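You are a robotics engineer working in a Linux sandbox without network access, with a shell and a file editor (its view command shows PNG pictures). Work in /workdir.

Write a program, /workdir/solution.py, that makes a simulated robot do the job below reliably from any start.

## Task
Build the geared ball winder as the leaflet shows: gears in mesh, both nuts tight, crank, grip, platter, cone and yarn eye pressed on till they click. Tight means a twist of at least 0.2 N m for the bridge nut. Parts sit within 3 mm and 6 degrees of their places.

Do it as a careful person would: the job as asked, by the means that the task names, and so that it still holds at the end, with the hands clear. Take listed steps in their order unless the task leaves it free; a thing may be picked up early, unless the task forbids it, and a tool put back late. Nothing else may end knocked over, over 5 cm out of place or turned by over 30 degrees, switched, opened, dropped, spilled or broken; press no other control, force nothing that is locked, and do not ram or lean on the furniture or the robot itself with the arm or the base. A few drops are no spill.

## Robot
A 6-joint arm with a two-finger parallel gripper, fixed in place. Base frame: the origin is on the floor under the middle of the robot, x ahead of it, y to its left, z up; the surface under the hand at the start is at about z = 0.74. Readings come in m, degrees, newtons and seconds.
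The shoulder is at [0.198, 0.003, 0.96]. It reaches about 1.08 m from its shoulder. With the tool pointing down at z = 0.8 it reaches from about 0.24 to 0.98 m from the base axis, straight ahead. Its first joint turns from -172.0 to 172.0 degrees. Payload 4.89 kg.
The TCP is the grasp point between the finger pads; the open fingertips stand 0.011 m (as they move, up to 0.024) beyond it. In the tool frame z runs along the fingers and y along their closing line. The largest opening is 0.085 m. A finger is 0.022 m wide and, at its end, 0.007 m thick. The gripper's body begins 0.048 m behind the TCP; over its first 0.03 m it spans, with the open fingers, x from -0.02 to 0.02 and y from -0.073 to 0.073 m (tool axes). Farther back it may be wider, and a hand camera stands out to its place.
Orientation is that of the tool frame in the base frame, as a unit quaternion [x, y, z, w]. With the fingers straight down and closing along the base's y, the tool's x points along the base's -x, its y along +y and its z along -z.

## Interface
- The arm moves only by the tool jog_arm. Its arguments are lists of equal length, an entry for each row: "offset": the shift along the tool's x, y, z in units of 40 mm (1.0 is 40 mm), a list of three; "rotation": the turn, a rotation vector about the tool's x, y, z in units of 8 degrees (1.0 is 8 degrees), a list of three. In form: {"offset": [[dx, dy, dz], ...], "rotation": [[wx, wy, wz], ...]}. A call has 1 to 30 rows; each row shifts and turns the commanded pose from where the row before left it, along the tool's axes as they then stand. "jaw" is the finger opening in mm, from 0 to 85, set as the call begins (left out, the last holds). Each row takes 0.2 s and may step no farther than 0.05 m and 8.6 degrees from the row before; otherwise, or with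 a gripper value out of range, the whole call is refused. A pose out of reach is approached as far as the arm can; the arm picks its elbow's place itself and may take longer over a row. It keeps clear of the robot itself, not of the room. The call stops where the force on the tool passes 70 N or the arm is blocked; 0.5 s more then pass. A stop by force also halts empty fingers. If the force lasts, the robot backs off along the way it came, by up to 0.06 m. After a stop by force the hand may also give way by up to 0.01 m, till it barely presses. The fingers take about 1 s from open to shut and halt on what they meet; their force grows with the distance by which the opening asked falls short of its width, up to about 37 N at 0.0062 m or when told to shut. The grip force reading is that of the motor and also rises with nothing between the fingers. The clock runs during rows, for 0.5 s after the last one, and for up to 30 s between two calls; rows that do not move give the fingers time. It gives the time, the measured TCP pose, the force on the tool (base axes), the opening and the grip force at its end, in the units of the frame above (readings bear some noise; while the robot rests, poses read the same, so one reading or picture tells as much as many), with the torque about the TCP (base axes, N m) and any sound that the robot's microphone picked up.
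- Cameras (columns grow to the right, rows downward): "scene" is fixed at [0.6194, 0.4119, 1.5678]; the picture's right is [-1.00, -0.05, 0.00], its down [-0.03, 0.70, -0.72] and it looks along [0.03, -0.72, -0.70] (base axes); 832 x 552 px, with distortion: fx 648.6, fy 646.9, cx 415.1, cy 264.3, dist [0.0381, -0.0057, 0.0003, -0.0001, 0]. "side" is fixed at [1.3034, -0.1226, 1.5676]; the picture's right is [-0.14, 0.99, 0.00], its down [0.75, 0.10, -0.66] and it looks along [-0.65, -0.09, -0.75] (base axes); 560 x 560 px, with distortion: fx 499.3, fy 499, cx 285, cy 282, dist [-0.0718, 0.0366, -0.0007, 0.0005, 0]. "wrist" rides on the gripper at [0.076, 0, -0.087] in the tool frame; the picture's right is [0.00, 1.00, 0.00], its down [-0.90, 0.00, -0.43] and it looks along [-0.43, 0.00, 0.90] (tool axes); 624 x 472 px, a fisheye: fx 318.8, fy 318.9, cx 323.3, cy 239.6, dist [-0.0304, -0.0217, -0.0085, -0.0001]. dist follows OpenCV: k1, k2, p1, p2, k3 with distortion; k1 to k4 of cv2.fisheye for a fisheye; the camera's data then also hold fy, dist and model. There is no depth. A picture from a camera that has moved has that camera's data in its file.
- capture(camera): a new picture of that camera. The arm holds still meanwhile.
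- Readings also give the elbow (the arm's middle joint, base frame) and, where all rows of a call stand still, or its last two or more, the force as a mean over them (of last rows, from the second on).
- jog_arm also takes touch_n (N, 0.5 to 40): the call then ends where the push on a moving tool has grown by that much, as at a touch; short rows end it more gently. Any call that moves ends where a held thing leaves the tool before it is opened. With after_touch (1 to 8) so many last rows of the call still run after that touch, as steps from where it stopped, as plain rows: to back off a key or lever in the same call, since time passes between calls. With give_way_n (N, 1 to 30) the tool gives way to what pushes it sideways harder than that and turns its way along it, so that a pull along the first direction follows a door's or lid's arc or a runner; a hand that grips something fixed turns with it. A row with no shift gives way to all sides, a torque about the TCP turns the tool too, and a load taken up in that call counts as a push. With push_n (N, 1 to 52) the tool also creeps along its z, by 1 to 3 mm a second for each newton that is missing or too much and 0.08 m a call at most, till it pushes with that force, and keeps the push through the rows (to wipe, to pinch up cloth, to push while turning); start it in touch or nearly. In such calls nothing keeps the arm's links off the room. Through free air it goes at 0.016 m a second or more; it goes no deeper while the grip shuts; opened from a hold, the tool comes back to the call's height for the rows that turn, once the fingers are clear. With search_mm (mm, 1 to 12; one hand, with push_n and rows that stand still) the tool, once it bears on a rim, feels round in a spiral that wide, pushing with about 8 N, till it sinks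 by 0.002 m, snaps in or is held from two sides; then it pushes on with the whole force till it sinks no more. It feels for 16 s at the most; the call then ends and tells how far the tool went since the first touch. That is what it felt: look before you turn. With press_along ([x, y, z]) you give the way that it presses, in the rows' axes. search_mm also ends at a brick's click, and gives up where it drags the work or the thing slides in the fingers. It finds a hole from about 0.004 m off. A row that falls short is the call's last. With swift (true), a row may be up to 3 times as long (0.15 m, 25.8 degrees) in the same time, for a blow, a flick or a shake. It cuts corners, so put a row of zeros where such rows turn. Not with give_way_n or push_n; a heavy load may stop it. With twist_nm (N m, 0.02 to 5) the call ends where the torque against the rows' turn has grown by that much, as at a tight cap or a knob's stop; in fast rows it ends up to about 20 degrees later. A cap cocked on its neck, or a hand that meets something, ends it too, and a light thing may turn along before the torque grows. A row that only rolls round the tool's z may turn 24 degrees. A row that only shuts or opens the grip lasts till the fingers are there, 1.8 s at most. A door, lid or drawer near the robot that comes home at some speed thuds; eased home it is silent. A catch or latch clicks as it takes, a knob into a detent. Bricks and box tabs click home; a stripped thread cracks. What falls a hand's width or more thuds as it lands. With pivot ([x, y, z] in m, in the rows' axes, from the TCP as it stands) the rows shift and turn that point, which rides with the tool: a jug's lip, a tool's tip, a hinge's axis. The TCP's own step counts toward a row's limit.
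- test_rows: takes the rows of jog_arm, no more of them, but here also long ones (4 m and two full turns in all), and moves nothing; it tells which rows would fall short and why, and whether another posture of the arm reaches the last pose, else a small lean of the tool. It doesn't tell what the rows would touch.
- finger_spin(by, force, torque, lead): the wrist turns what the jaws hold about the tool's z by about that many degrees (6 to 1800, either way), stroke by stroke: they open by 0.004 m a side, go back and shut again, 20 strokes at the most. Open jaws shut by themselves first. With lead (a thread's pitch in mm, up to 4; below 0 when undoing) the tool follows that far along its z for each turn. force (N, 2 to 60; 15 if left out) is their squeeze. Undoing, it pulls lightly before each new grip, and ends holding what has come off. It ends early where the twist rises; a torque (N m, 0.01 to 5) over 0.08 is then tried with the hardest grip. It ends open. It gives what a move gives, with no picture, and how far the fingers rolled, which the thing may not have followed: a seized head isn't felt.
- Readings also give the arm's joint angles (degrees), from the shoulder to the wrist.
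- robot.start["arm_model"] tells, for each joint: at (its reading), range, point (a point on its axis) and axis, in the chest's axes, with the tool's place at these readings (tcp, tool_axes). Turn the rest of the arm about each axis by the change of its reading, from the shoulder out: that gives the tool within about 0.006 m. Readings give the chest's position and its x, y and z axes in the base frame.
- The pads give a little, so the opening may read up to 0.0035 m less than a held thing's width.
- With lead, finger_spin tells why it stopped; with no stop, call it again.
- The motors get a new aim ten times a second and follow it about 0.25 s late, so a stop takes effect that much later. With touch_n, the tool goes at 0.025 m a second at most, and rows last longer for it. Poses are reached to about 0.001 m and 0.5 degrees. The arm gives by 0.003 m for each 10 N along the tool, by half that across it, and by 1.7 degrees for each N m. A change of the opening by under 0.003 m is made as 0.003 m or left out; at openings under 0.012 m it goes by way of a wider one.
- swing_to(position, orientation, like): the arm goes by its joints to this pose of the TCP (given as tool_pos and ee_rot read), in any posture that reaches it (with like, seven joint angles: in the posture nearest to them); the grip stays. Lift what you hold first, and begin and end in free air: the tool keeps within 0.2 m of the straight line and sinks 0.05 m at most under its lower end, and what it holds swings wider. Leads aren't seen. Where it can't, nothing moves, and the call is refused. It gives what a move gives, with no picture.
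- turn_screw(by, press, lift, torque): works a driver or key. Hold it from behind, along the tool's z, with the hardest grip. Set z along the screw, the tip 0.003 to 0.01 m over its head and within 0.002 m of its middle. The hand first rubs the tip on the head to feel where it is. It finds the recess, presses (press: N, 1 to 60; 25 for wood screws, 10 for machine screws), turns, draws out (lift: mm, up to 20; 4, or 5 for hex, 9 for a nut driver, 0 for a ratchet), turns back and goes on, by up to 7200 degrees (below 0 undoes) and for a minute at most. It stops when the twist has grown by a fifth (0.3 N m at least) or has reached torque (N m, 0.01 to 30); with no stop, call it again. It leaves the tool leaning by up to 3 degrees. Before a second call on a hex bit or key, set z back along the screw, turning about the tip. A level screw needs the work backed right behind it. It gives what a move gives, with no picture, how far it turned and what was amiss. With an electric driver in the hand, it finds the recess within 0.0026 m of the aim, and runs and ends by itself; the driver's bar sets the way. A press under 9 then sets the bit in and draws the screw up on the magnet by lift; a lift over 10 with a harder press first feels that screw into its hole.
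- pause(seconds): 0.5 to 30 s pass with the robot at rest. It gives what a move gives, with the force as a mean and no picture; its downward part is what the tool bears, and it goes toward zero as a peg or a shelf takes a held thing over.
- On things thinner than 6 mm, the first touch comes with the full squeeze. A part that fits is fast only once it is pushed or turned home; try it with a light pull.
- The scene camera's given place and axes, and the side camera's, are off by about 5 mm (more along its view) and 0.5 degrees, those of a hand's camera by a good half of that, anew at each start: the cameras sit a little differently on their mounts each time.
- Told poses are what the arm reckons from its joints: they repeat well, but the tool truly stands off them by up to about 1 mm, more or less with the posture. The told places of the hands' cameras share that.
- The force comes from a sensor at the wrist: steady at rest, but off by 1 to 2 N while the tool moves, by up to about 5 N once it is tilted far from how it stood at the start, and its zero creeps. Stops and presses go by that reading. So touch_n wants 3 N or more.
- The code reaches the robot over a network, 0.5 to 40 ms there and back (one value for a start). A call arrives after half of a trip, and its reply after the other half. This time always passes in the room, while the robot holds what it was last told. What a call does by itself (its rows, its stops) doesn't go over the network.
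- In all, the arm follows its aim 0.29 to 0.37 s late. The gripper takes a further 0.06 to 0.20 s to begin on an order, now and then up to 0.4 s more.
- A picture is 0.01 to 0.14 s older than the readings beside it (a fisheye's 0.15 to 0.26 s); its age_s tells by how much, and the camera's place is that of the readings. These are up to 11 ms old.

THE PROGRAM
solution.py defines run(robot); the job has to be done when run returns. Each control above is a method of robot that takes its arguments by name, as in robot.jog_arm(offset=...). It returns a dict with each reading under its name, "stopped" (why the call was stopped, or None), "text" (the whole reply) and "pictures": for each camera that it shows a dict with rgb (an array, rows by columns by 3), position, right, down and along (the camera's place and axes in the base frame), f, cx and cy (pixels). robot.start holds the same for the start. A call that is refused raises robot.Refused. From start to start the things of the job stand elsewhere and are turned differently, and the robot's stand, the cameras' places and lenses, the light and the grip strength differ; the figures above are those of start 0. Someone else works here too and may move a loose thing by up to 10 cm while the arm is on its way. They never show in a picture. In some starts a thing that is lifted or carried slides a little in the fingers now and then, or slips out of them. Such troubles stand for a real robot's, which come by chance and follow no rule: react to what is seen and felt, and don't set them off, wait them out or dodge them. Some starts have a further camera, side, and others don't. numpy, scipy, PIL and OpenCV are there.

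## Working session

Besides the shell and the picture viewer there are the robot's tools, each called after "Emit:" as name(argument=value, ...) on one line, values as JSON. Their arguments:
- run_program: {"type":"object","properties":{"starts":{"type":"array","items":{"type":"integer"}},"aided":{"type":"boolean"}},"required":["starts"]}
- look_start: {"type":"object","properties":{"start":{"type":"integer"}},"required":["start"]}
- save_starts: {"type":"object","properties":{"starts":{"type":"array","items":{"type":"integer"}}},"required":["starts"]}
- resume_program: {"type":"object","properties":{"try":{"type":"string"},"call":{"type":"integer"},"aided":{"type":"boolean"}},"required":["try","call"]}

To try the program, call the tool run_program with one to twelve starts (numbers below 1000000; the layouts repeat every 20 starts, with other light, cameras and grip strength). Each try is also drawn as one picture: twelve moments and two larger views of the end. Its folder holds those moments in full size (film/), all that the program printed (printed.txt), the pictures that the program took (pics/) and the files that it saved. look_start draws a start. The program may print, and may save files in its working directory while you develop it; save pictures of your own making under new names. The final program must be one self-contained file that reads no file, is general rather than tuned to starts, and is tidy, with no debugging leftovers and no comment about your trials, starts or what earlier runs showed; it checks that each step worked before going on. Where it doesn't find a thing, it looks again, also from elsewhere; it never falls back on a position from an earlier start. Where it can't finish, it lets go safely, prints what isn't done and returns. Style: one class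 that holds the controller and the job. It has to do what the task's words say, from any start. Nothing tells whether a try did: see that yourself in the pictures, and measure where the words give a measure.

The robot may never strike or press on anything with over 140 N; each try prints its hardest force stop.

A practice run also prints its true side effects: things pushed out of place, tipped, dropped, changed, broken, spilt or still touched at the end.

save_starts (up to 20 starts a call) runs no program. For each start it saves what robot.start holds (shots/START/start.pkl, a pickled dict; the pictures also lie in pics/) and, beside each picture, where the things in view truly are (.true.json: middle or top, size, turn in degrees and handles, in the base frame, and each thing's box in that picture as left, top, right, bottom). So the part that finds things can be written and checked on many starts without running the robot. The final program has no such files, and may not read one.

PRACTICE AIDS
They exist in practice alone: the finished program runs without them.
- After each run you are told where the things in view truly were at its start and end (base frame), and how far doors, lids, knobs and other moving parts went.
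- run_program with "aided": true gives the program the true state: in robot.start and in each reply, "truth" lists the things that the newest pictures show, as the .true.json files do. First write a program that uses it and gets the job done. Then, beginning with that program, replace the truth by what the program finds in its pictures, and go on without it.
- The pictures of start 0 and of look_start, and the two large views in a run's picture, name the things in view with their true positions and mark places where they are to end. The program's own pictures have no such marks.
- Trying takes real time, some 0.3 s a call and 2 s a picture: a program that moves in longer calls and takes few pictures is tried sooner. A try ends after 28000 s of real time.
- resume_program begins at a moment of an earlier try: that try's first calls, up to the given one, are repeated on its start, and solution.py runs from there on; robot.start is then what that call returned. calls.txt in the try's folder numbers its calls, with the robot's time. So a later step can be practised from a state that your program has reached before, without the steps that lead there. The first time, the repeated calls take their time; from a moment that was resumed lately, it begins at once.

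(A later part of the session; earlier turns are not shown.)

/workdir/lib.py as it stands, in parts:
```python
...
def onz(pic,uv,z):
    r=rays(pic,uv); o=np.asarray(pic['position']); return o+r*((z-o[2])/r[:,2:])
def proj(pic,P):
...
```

View /workdir/v/a.jpg

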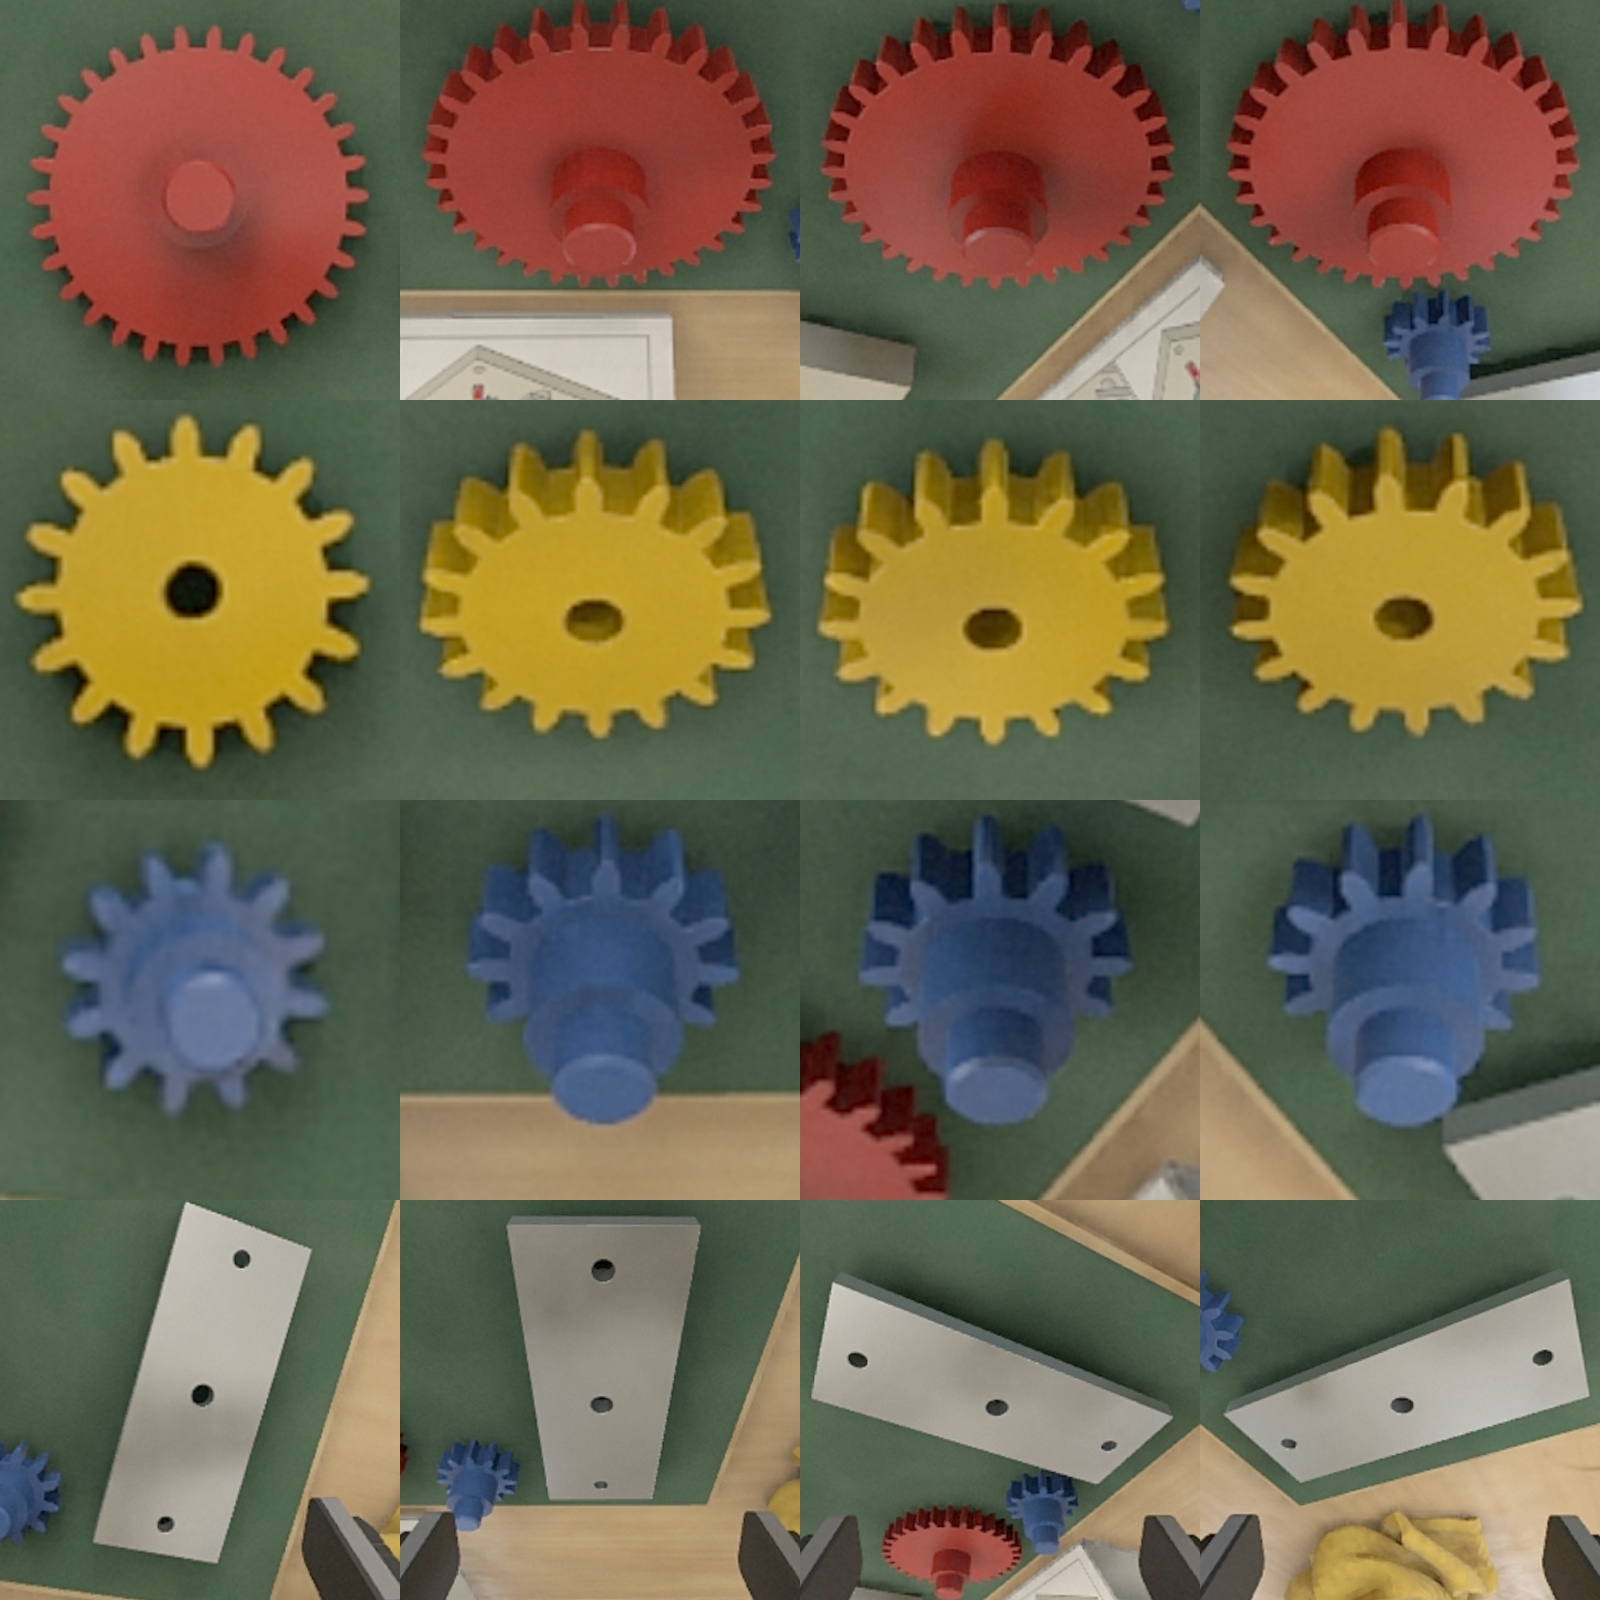

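View /workdir/v/b.jpg

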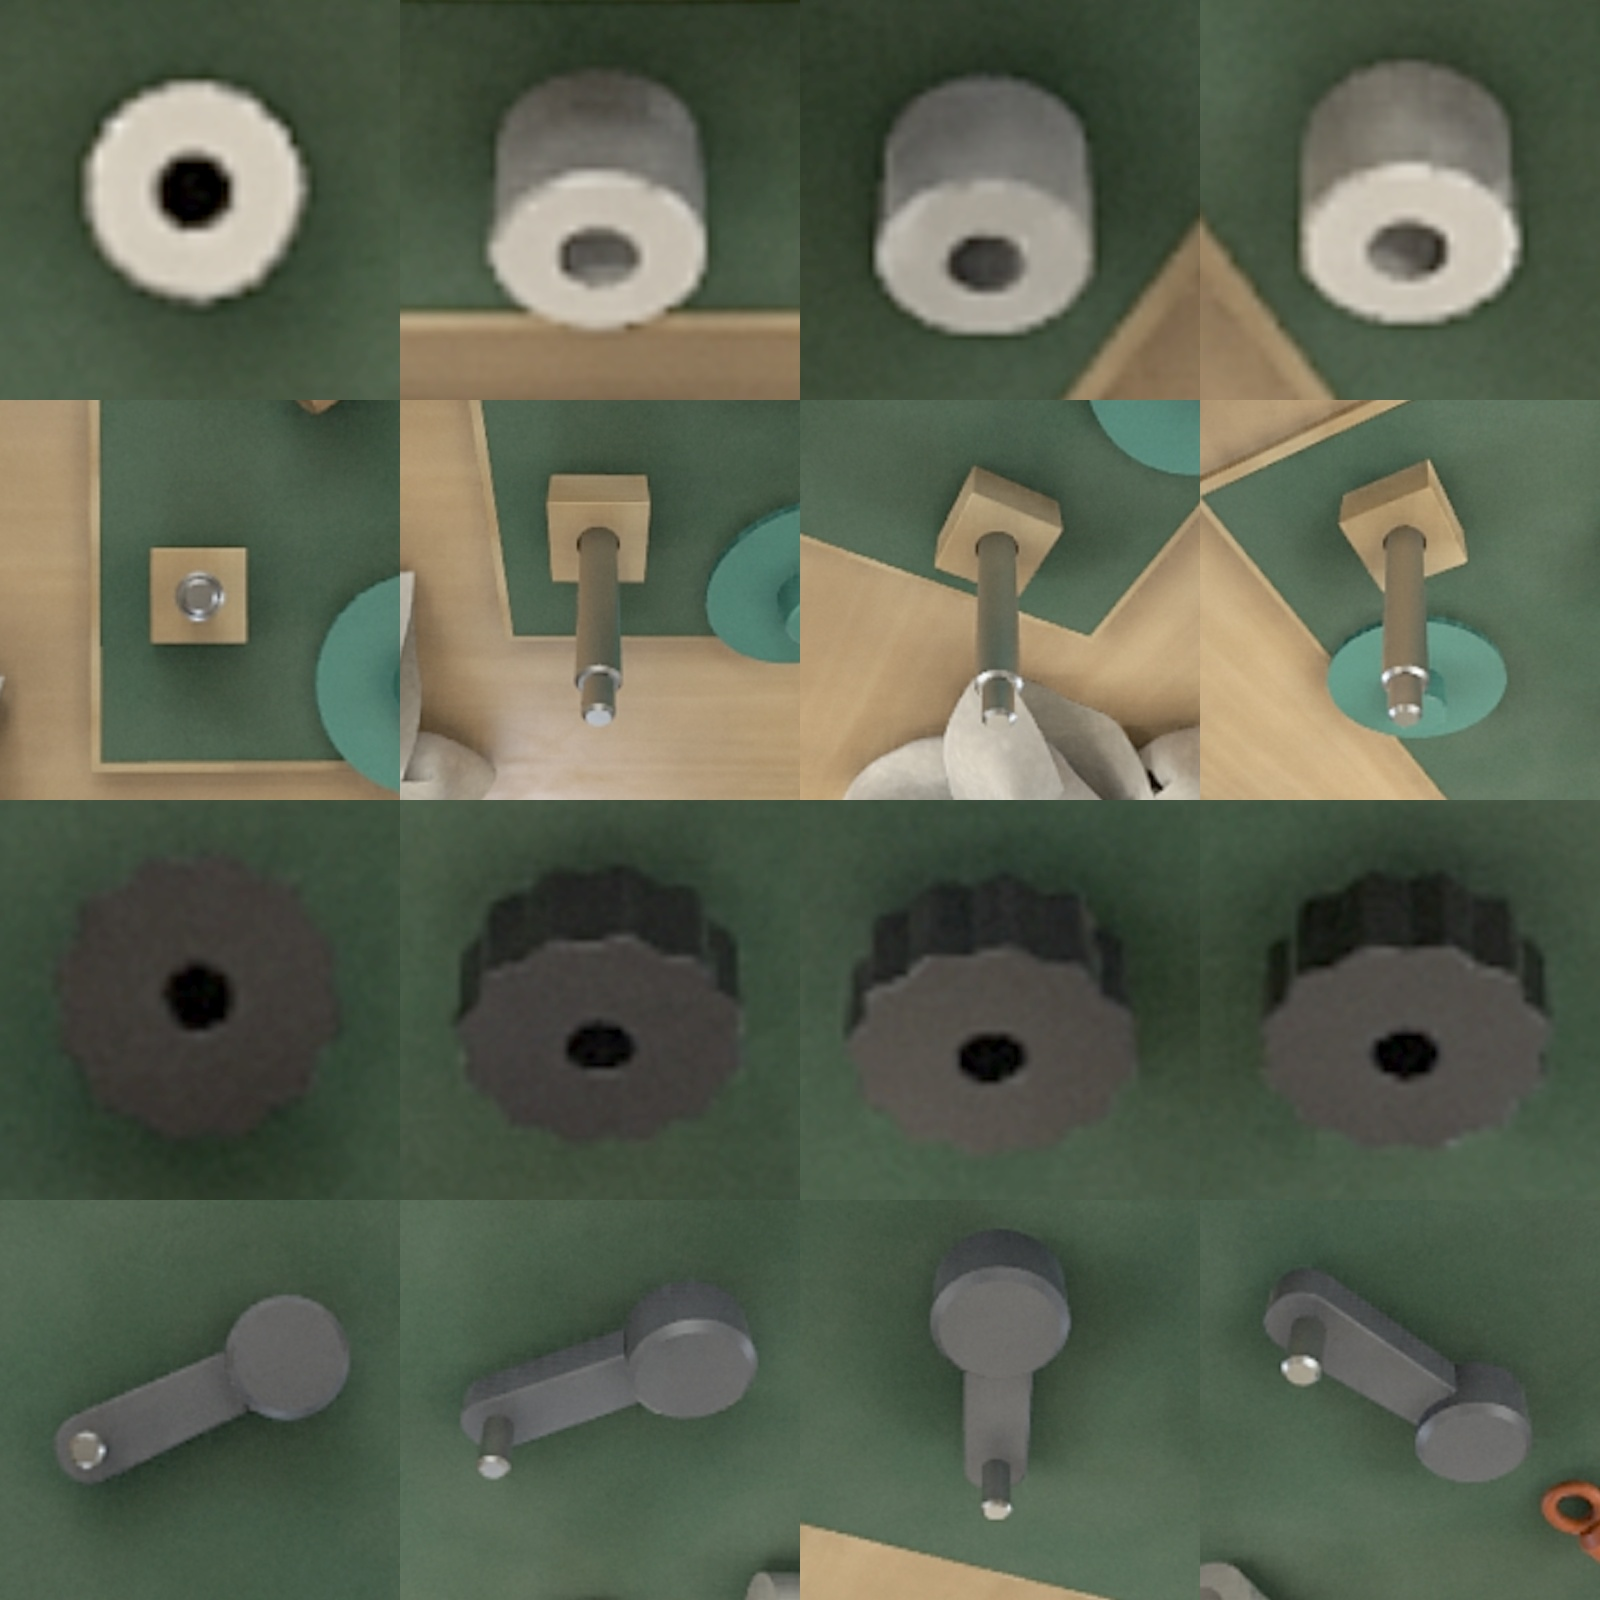

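View /workdir/v/c.jpg

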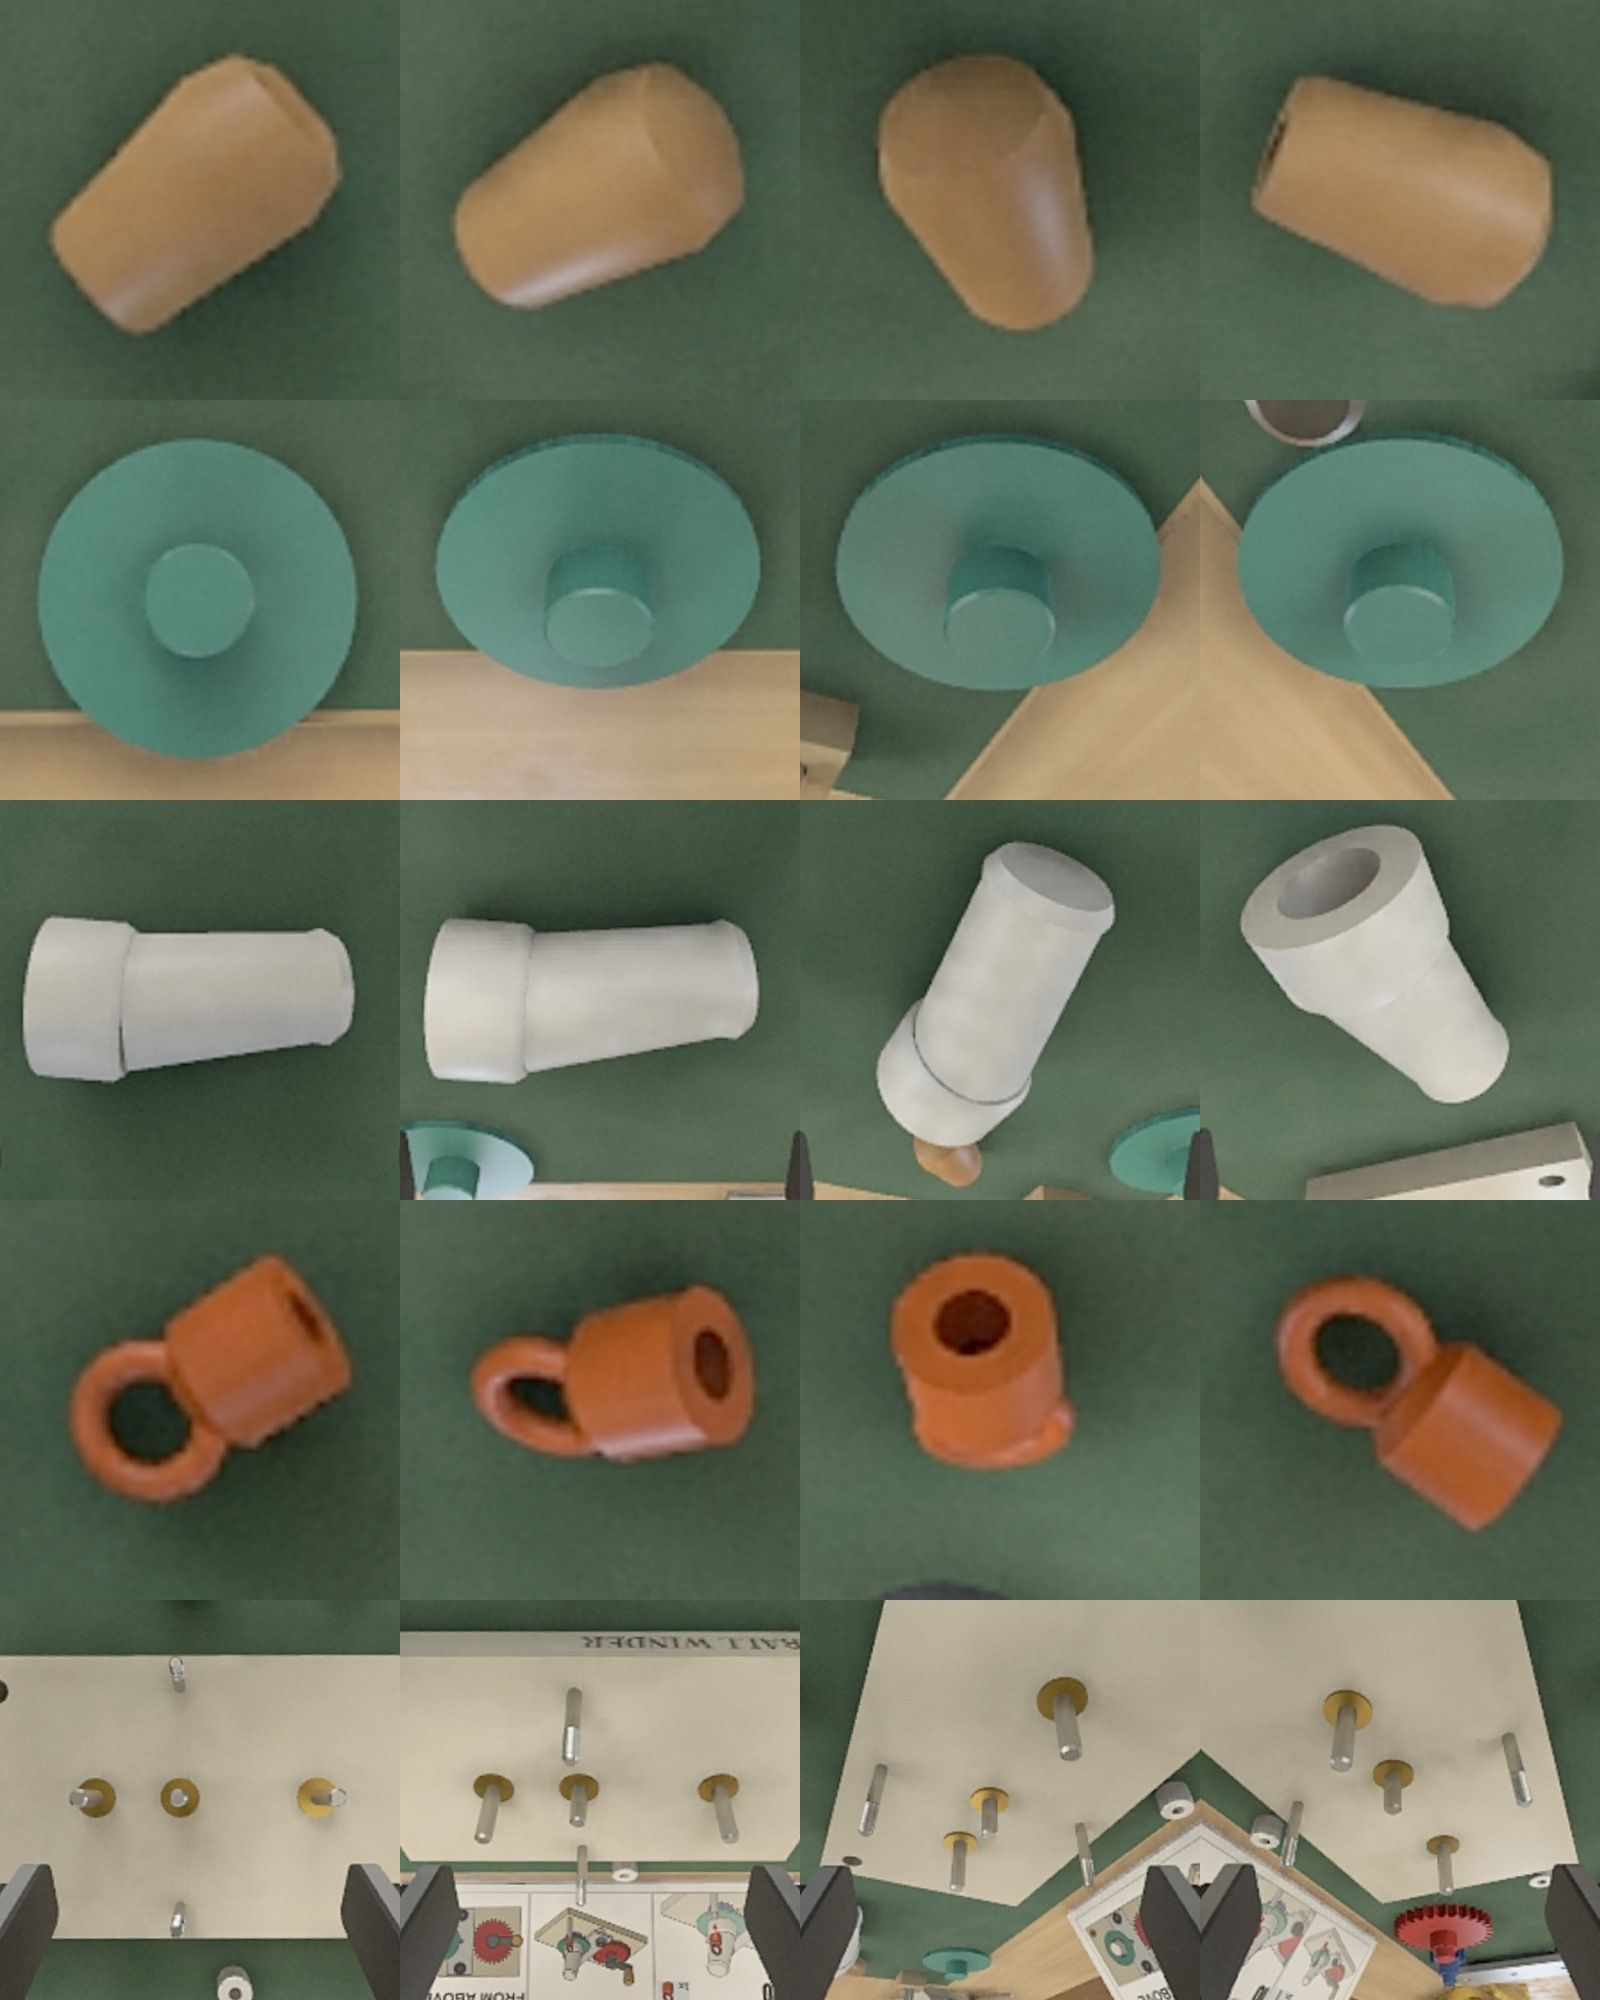

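```bash
cd /workdir; mkdir -p src; cat > src/a_geom.py <<'E'
"""Builds the geared ball winder from the parts on the kit board.

Parts are found in the pictures by matching solid models of them. Lengths are in millimetres and
angles in degrees; a pose is a 4 x 4 matrix in the robot's base frame unless its name says otherwise.
"""
import itertools
from types import SimpleNamespace as Record

import cv2
import numpy as np
from scipy.spatial import ConvexHull
from scipy.spatial.transform import Rotation

X, Y, Z = np.eye(3)


# ---------------------------------------------------------------- poses

def unit(v):
    v = np.asarray(v, float)
    return v / (np.linalg.norm(v, axis=-1, keepdims=True) + 1e-12)


def shift(x=0.0, y=0.0, z=0.0):
    pose = np.eye(4)
    pose[:3, 3] = x, y, z
    return pose


def turn(axis, angle=1.0):
    pose = np.eye(4)
    pose[:3, :3] = Rotation.from_rotvec(np.multiply(axis, angle), degrees=True).as_matrix()
    return pose


def frame(origin, z_axis, x_hint):
    z_axis = unit(z_axis)
    y_axis = unit(np.cross(z_axis, x_hint))
    pose = shift(*origin)
    pose[:3, :3] = np.column_stack([np.cross(y_axis, z_axis), y_axis, z_axis])
    return pose


def inverse(pose):
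    return np.linalg.inv(pose)


def carried(pose, points):
    return np.asarray(points, float) @ pose[:3, :3].T + pose[:3, 3]


def nudged(pose, step):
    """The pose shifted by step[:3] and turned by step[3:], both along its own axes."""
    return pose @ shift(*step[:3]) @ turn(step[3:])


def difference(a, b):
    """The step that nudges pose a into pose b."""
    step = inverse(a) @ b
    return np.r_[step[:3, 3], Rotation.from_matrix(step[:3, :3]).as_rotvec(degrees=True)]


def heading(v):
    return float(np.degrees(np.arctan2(v[1], v[0])))


def level(angle):
    return turn(Z, angle)[:3, 0]


def wrapped(angle, period=360.0):
    return (angle + period / 2) % period - period / 2


def angle_between(a, b):
    return float(np.degrees(np.arccos(np.clip(unit(a) @ unit(b), -1, 1))))


def length(v):
    return float(np.linalg.norm(v))


# ---------------------------------------------------------------- solids

def lathe(*profile, at=(0, 0), sides=40):
    """Corner points of a convex turned piece; the profile lists (radius, height)."""
    a = np.arange(sides) * 2 * np.pi / sides
    return np.vstack([np.c_[at[0] + r * np.cos(a), at[1] + r * np.sin(a), np.full(sides, z)] for r, z in profile])


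def peg(radius, low, high, bevel=0.0, at=(0, 0)):
    return lathe((radius, low), (radius, high - bevel), (radius - bevel, high), at=at)


def block(xs, ys, zs):
    return np.array(list(itertools.product(xs, ys, zs)), float)


def around(piece, count):
    return [carried(turn(Z, 360 * k / count), piece) for k in range(count)]


def solid(pieces, holes=(), spacing=1.2):
    """A union of convex pieces with points along its edges. A hole is (x, y, z, radius, +1 or -1 for its face)."""
    hulls = [ConvexHull(piece) for piece in pieces]
    planes = [np.unique(hull.equations.round(5), axis=0) for hull in hulls]
    body = Record(pieces=[hull.points[hull.vertices] for hull in hulls], planes=np.vstack(planes),
                  starts=np.cumsum([0] + [len(p) for p in planes[:-1]]))
    edges = []
    for index, hull in enumerate(hulls):
        face, corner = np.nonzero(hull.neighbors > np.arange(len(hull.neighbors))[:, None])
        n1, n2 = hull.equations[face, :3], hull.equations[hull.neighbors[face, corner], :3]
        a, b = (hull.points[hull.simplices[face, (corner + k) % 3]] for k in (1, 2))
        bend = np.sum(n1 * n2, axis=1)
        counts = np.maximum(1, np.rint(np.linalg.norm(b - a, axis=1) / spacing)).astype(int) * (bend < 0.99999)
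        i = np.repeat(np.arange(len(a)), counts)
        share = (np.arange(len(i)) - (np.cumsum(counts) - counts)[i] + 0.5) / counts[i]
        points = a[i] + (b - a)[i] * share[:, None]
        exposed = np.all(np.delete(piece_distances(body, points), index, axis=1) > 0.1, axis=1)
        edges.append(np.c_[points, unit(b - a)[i], n1[i], n2[i], bend[i] < 0.6][exposed])
    for x, y, z, radius, side in holes:
        radial = lathe((1, 0), sides=int(9 * radius / spacing))
        normal = np.tile(side * Z, (len(radial), 1))
        edges.append(np.c_[radius * radial + (x, y, z), np.cross(Z, radial), normal, normal, np.ones(len(radial))])
    edges = np.random.default_rng(0).permutation(np.vstack(edges))
    body.points, body.tangents, body.left, body.right = np.split(edges[:, :12], 4, axis=1)
    body.sharp = edges[:, 12] > 0
    body.corners = np.vstack(body.pieces)
    body.middle = (body.corners.min(axis=0) + body.corners.max(axis=0)) / 2
    body.radius = np.linalg.norm(body.corners - body.middle, axis=1).max()
    return body


def piece_distances(body, points):
    """How far each point lies outside each piece (a lower bound; negative inside)."""
    return np.maximum.reduceat(points @ body.planes[:, :3].T + body.planes[:, 3], body.starts, axis=1)


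def hidden(body, points, eye):
    """Which points the body hides from the eye, all in the body's frame."""
    near = points @ body.planes[:, :3].T + body.planes[:, 3] + 0.08
    far = body.planes[:, :3] @ eye + body.planes[:, 3]
    crossing = near / np.where(near == far, 1e-9, near - far)
    enter = np.where(near > 0, np.where(far < 0, crossing, 2.0), 0.0)
    leave = np.where((near <= 0) & (far > 0), crossing, 1.0)
    return np.any(np.maximum.reduceat(enter, body.starts, axis=1) < np.minimum.reduceat(leave, body.starts, axis=1),
                  axis=1)


def visible_edges(body, eye, limit):
    """Edge points that the eye sees, their tangents, and whether they lie on a contour."""
    sight = unit(eye - body.points)
    left, right = np.sum(body.left * sight, axis=1), np.sum(body.right * sight, axis=1)
    contour = left * right < 0
    chosen = np.flatnonzero(contour | (body.sharp & (np.maximum(left, right) > 0.15)))[:2 * limit]
    chosen = chosen[~hidden(body, body.points[chosen], eye)][:limit]
    return body.points[chosen], body.tangents[chosen], contour[chosen]


# ---------------------------------------------------------------- cameras

def make_view(picture):
    axes = np.column_stack([picture["right"], picture["down"], picture["along"]])
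    pose = shift(*np.multiply(picture["position"], 1000))
    pose[:3, :3] = Rotation.from_matrix(axes).as_matrix()
    return Record(rgb=np.asarray(picture["rgb"], np.float32), pose=pose, fisheye=picture.get("model") == "fisheye",
                  focal=np.array([picture["f"], picture.get("fy", picture["f"])]),
                  centre=np.array([picture["cx"], picture["cy"]]), dist=np.asarray(picture.get("dist", np.zeros(5))),
                  covers=[])


def to_pixels(view, local):
    """Pixels of points given in the camera's frame."""
    xy, depth, k = local[..., :2], local[..., 2:], view.dist
    if view.fisheye:
        radius = np.linalg.norm(xy, axis=-1, keepdims=True) + 1e-9
        theta = np.arctan2(radius, depth)
        t = np.minimum(theta, 1.25) ** 2
        xy = xy / radius * theta * (1 + t * (k[0] + t * (k[1] + t * (k[2] + t * k[3]))))
    else:
        xy = xy / np.maximum(depth, 1.0)
        t = np.minimum(np.sum(xy * xy, axis=-1, keepdims=True), 1.0)
        xy = xy * (1 + t * (k[0] + t * (k[1] + t * k[4])))
    return xy * view.focal + view.centre


def project(view, points):
    return to_pixels(view, carried(inverse(view.pose), points))


def in_picture(view, pixels, margin=4):
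    inside = np.all((pixels > margin) & (pixels < np.array(view.rgb.shape[1::-1]) - 1 - margin), axis=-1)
    if view.fisheye:
        inside &= np.linalg.norm((pixels - view.centre) / view.focal, axis=-1) < 1.0
    return inside


def sample(image, pixels):
    return cv2.remap(image, np.asarray(pixels, np.float32), None, cv2.INTER_LINEAR, borderMode=cv2.BORDER_REPLICATE)


# ---------------------------------------------------------------- fitting models to edges

def match_edges(view, body, pose, reach, limit=350):
    """Pairs the body's visible edge points with picture edges up to reach pixels across them."""
    local = inverse(view.pose) @ pose
    points, tangents, contour = visible_edges(body, inverse(local)[:3, 3], limit)
    pixels = to_pixels(view, carried(local, points))
    along = to_pixels(view, carried(local, points + 0.1 * tangents)) - pixels
    keep = in_picture(view, pixels)
    for cover, cover_pose in view.covers:
        into = inverse(cover_pose)
        keep &= ~hidden(cover, carried(into @ pose, points), carried(into, view.pose[:3, 3]))
    if keep.sum() < 8:
        return None
    points, pixels, along, contour = points[keep], pixels[keep], unit(along[keep]), contour[keep]
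    across = along[:, ::-1] * (1, -1)
    steps = np.arange(-reach - 1.5, reach + 1.6, 0.5)
    line = pixels[:, None] + steps[:, None] * across[:, None]
    profile = sum(sample(view.rgb, line + k * along[:, None]) for k in (-1, 0, 1)) / 3
    slope = np.linalg.norm(profile[:, 3:] - profile[:, :-3], axis=2)
    before, here, after = slope[:, :-2], slope[:, 1:-1], slope[:, 2:]
    places = (steps[3:] + steps[:-3])[1:-1] / 2
    merit = np.sqrt(np.minimum(here, 50)) * np.exp(-(places / reach) ** 2) * ((here >= before) & (here > after))
    best = np.arange(len(points)), merit.argmax(axis=1)
    offset = places[best[1]] + np.clip(0.25 * (after - before) / (2 * here - before - after + 1e-6), -0.25, 0.25)[best]
    weight = np.clip((here[best] - 4) / 12, 0, 1) * (merit[best] > 0)
    return Record(points=points, across=across, target=pixels + offset[:, None] * across, offset=offset,
                  weight=weight, contour=contour)


def edge_rows(view, match, pose_of, size):
    """Misfit across the matched edges and its slopes for a camera-frame pose that depends on size numbers."""
    def misfit(step):
        return np.sum((match.target - to_pixels(view, carried(pose_of(step), match.points))) * match.across, axis=1)
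    base = misfit(np.zeros(size))
    return base, np.column_stack([(base - misfit(0.01 * e)) / 0.01 for e in np.eye(size)])


def robust_step(rows, scale, pull, spread):
    """A reweighted least-squares step from (misfit, slopes, weight) rows and a prior that pulls with that spread."""
    misfit, slopes, weight = (np.concatenate(column) for column in zip(*rows))
    prior = 1 / np.square(spread)
    step = np.zeros(len(prior))
    for _ in range(4):
        w = weight / (1 + ((misfit - slopes @ step) / scale) ** 2) / (2 * scale) ** 2
        step = np.linalg.solve((slopes.T * w) @ slopes + np.diag(prior), slopes.T @ (w * misfit) + prior * pull)
    return step


def fit_pose(views, body, guess, spread, axes=None, reaches=(6, 4, 3, 2, 2)):
    """Moves the guess along the axes (of the base frame, if none are given) till the model's edges lie on the
    pictures' edges. The spread tells how far it may be off in each of its six ways."""
    pivot = shift(*carried(guess, body.middle))
    if axes is not None:
        pivot[:3, :3] = axes[:3, :3]
    rest, total = inverse(pivot) @ guess, np.zeros(6)
    for reach in reaches:
        rows = []
        for view in views:
            match = match_edges(view, body, nudged(pivot, total) @ rest, reach)
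            if match:
                seen = inverse(view.pose) @ pivot
                rows.append((*edge_rows(view, match, lambda s: nudged(seen, total + s) @ rest, 6), match.weight))
        if rows:
            total = total + robust_step(rows, reach / 4, -total, np.add(spread, 1e-4))
    return nudged(pivot, total) @ rest


def edge_support(views, body, pose, tolerance=1.0):
    """The share of the model's contour that the pictures bear out."""
    matches = [m for m in (match_edges(view, body, pose, 2) for view in views) if m]
    hits = [np.sqrt(m.weight[m.contour]) * np.exp(-(m.offset[m.contour] / tolerance) ** 2 / 2) for m in matches]
    return float(np.concatenate(hits).mean()) if sum(map(len, hits)) else 0.0

E
cat > dev.py <<'E'
import sys,pickle,json,time
sys.path.insert(0,'/workdir')
exec(open('/workdir/src/a_geom.py').read())
from scipy.spatial import cKDTree
np.set_printoptions(precision=2,suppress=True,linewidth=170)
def crop(view,Xc,half,N=400,draw=(),gain=1.4):
    Xc=np.asarray(Xc,float); F=frame(view.pose[:3,3],Xc-view.pose[:3,3],view.pose[:3,0]); D=length(Xc-view.pose[:3,3])
    g=np.linspace(-half,half,N); gx,gy=np.meshgrid(g,g)
    m=project(view,carried(F,np.dstack([gx,gy,gx*0+D]))).astype(np.float32)
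    im=cv2.remap(view.rgb[:,:,::-1].copy(),m,None,cv2.INTER_CUBIC)
    im=(255*(im.clip(0,255)/255.)**(1/gain)).astype(np.uint8)
    for body,pose in draw:
        pts,_,con=visible_edges(body,carried(inverse(pose),view.pose[:3,3]),1500)
        q=carried(inverse(F)@pose,pts); q=(q[:,:2]/q[:,2:]*D+half)/(2*half)*(N-1)
        for (x,y),c in zip(q,con): cv2.circle(im,(int(x*16),int(y*16)),14,(255,0,255) if c else (255,255,0),-1,cv2.LINE_AA,4)
    return im
def grid(ims,n):
    ims=list(ims)
    while len(ims)%n: ims.append(ims[0]*0)
    return np.vstack([np.hstack(ims[i:i+n]) for i in range(0,len(ims),n)])
def shape_fit(make,par,free,views,pose,spread,cam=False,its=(5,4,3,2,2,2)):
    """dev: fits pose, shape numbers and (cam) the camera's mount"""
    par=dict(par); mount=np.eye(4); raw=[v.pose.copy() for v in views]
    for reach in its:
        body=make(**par); moved=[]
        for k in free:
            b=make(**{**par,k:par[k]+0.1}); moved.append((b,cKDTree(np.c_[b.points,3*abs(b.tangents)])))
        own=cKDTree(body.points); rows=[]
        for v,r in zip(views,raw):
            v.pose=r@mount; m=match_edges(v,body,pose,reach,900)
            if not m: continue
            f=lambda s: inverse(nudged(v.pose,s[6:]))@shift(*pose[:3,3]+s[:3])@turn(s[3:6])@shift(*-pose[:3,3])@pose
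            e,J=edge_rows(v,m,f,12); tg=body.tangents[own.query(m.points)[1]]
            for b,t in moved:
                d=b.points[t.query(np.c_[m.points,3*abs(tg)])[1]]-m.points; d-=tg*np.sum(d*tg,1,keepdims=True); d[np.linalg.norm(d,axis=1)>0.25]=0
                J=np.c_[J,np.sum((project(v,carried(pose,m.points+d))-project(v,carried(pose,m.points)))*m.across,1)/0.1]
            rows.append((e,J,m.weight))
        s=robust_step(rows,reach/4,np.zeros(12+len(free)),np.r_[np.add(spread,1e-4),[3,3,3,.5,.5,.5] if cam else [1e-4]*6,[.5]*len(free)])
        pose=shift(*pose[:3,3]+s[:3])@turn(s[3:6])@shift(*-pose[:3,3])@pose; mount=nudged(mount,s[6:12])
        for k,d in zip(free,s[12:]): par[k]=round(float(par[k]+d),2)
    for v,r in zip(views,raw): v.pose=r@mount
    return pose,par,mount
E
cat > m1.py <<'E'
from dev import *
L=pickle.load(open('runs/004_start15/views.pkl','rb'))
V={}
for l in L: V.setdefault(l[0],[]).append(make_view(l[4]))
def base(t,xl,xm,xs,ys,wr,wh,pr,hl,hm,hs,sr,px,py,hr,a,b):
    P=[block((-a,a),(-b,b),(-t,0))]
    for x,h in((xl,hl),(xm,hm),(xs,hl)): P+=[peg(wr,0,wh,at=(x,0)),peg(pr,wh,h,1,at=(x,0))]
    for y in(-ys,ys): P+=[peg(sr,0,hs,1,at=(xm,y))]
    return solid(P,[(px,py,0,hr,1)],spacing=2)
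par=dict(t=18,xl=-59.5,xm=9.8,xs=52.2,ys=56,wr=10,wh=1.5,pr=4,hl=29,hm=23,hs=41,sr=3,px=104,py=-52,hr=6.3,a=120,b=72)
pose=shift(644,-212,766)@turn(Z,-135)
vs=V['ball winder base']
pose,par,mount=shape_fit(base,par,[],vs,pose,[3,3,3,0,0,2],cam=True,its=(8,6,5,4))
print(pose[:3,3],heading(pose[:3,0]),difference(np.eye(4),mount))
pose,par,m2=shape_fit(base,par,[k for k in par if k not in'ab'],vs,pose,[3,3,3,0,0,2],cam=True,its=(6,5,4,3,2,2,2))
mount=mount@m2
print(pose[:3,3],heading(pose[:3,0]),difference(np.eye(4),mount),par)
pickle.dump(mount,open('mount15.pkl','wb'))
cv2.imwrite('v/a.jpg',grid([crop(v,pose[:3,3],125,800,[(base(**par),pose)]) for v in vs],2))
E
time python3 m1.py
```

```text
[ 642.84 -211.76  769.49] -135.006407261457 [-0.67 -0.43  4.21 -0.16  0.12  0.11]
[ 642.84 -211.73  769.48] -135.07657109396067 [-0.48 -0.42  4.33 -0.14  0.08  0.19] {'t': 17.36, 'xl': -59.74, 'xm': 9.83, 'xs': 52.37, 'ys': 56.04, 'wr': 10.2, 'wh': 0.48, 'pr': 3.99, 'hl': 29.95, 'hm': 22.2, 'hs': 41.82, 'sr': 2.91, 'px': 102.91, 'py': -53.94, 'hr': 6.22, 'a': 120, 'b': 72}
real	0m12.070s
user	0m14.473s
sys	0m5.221s
```

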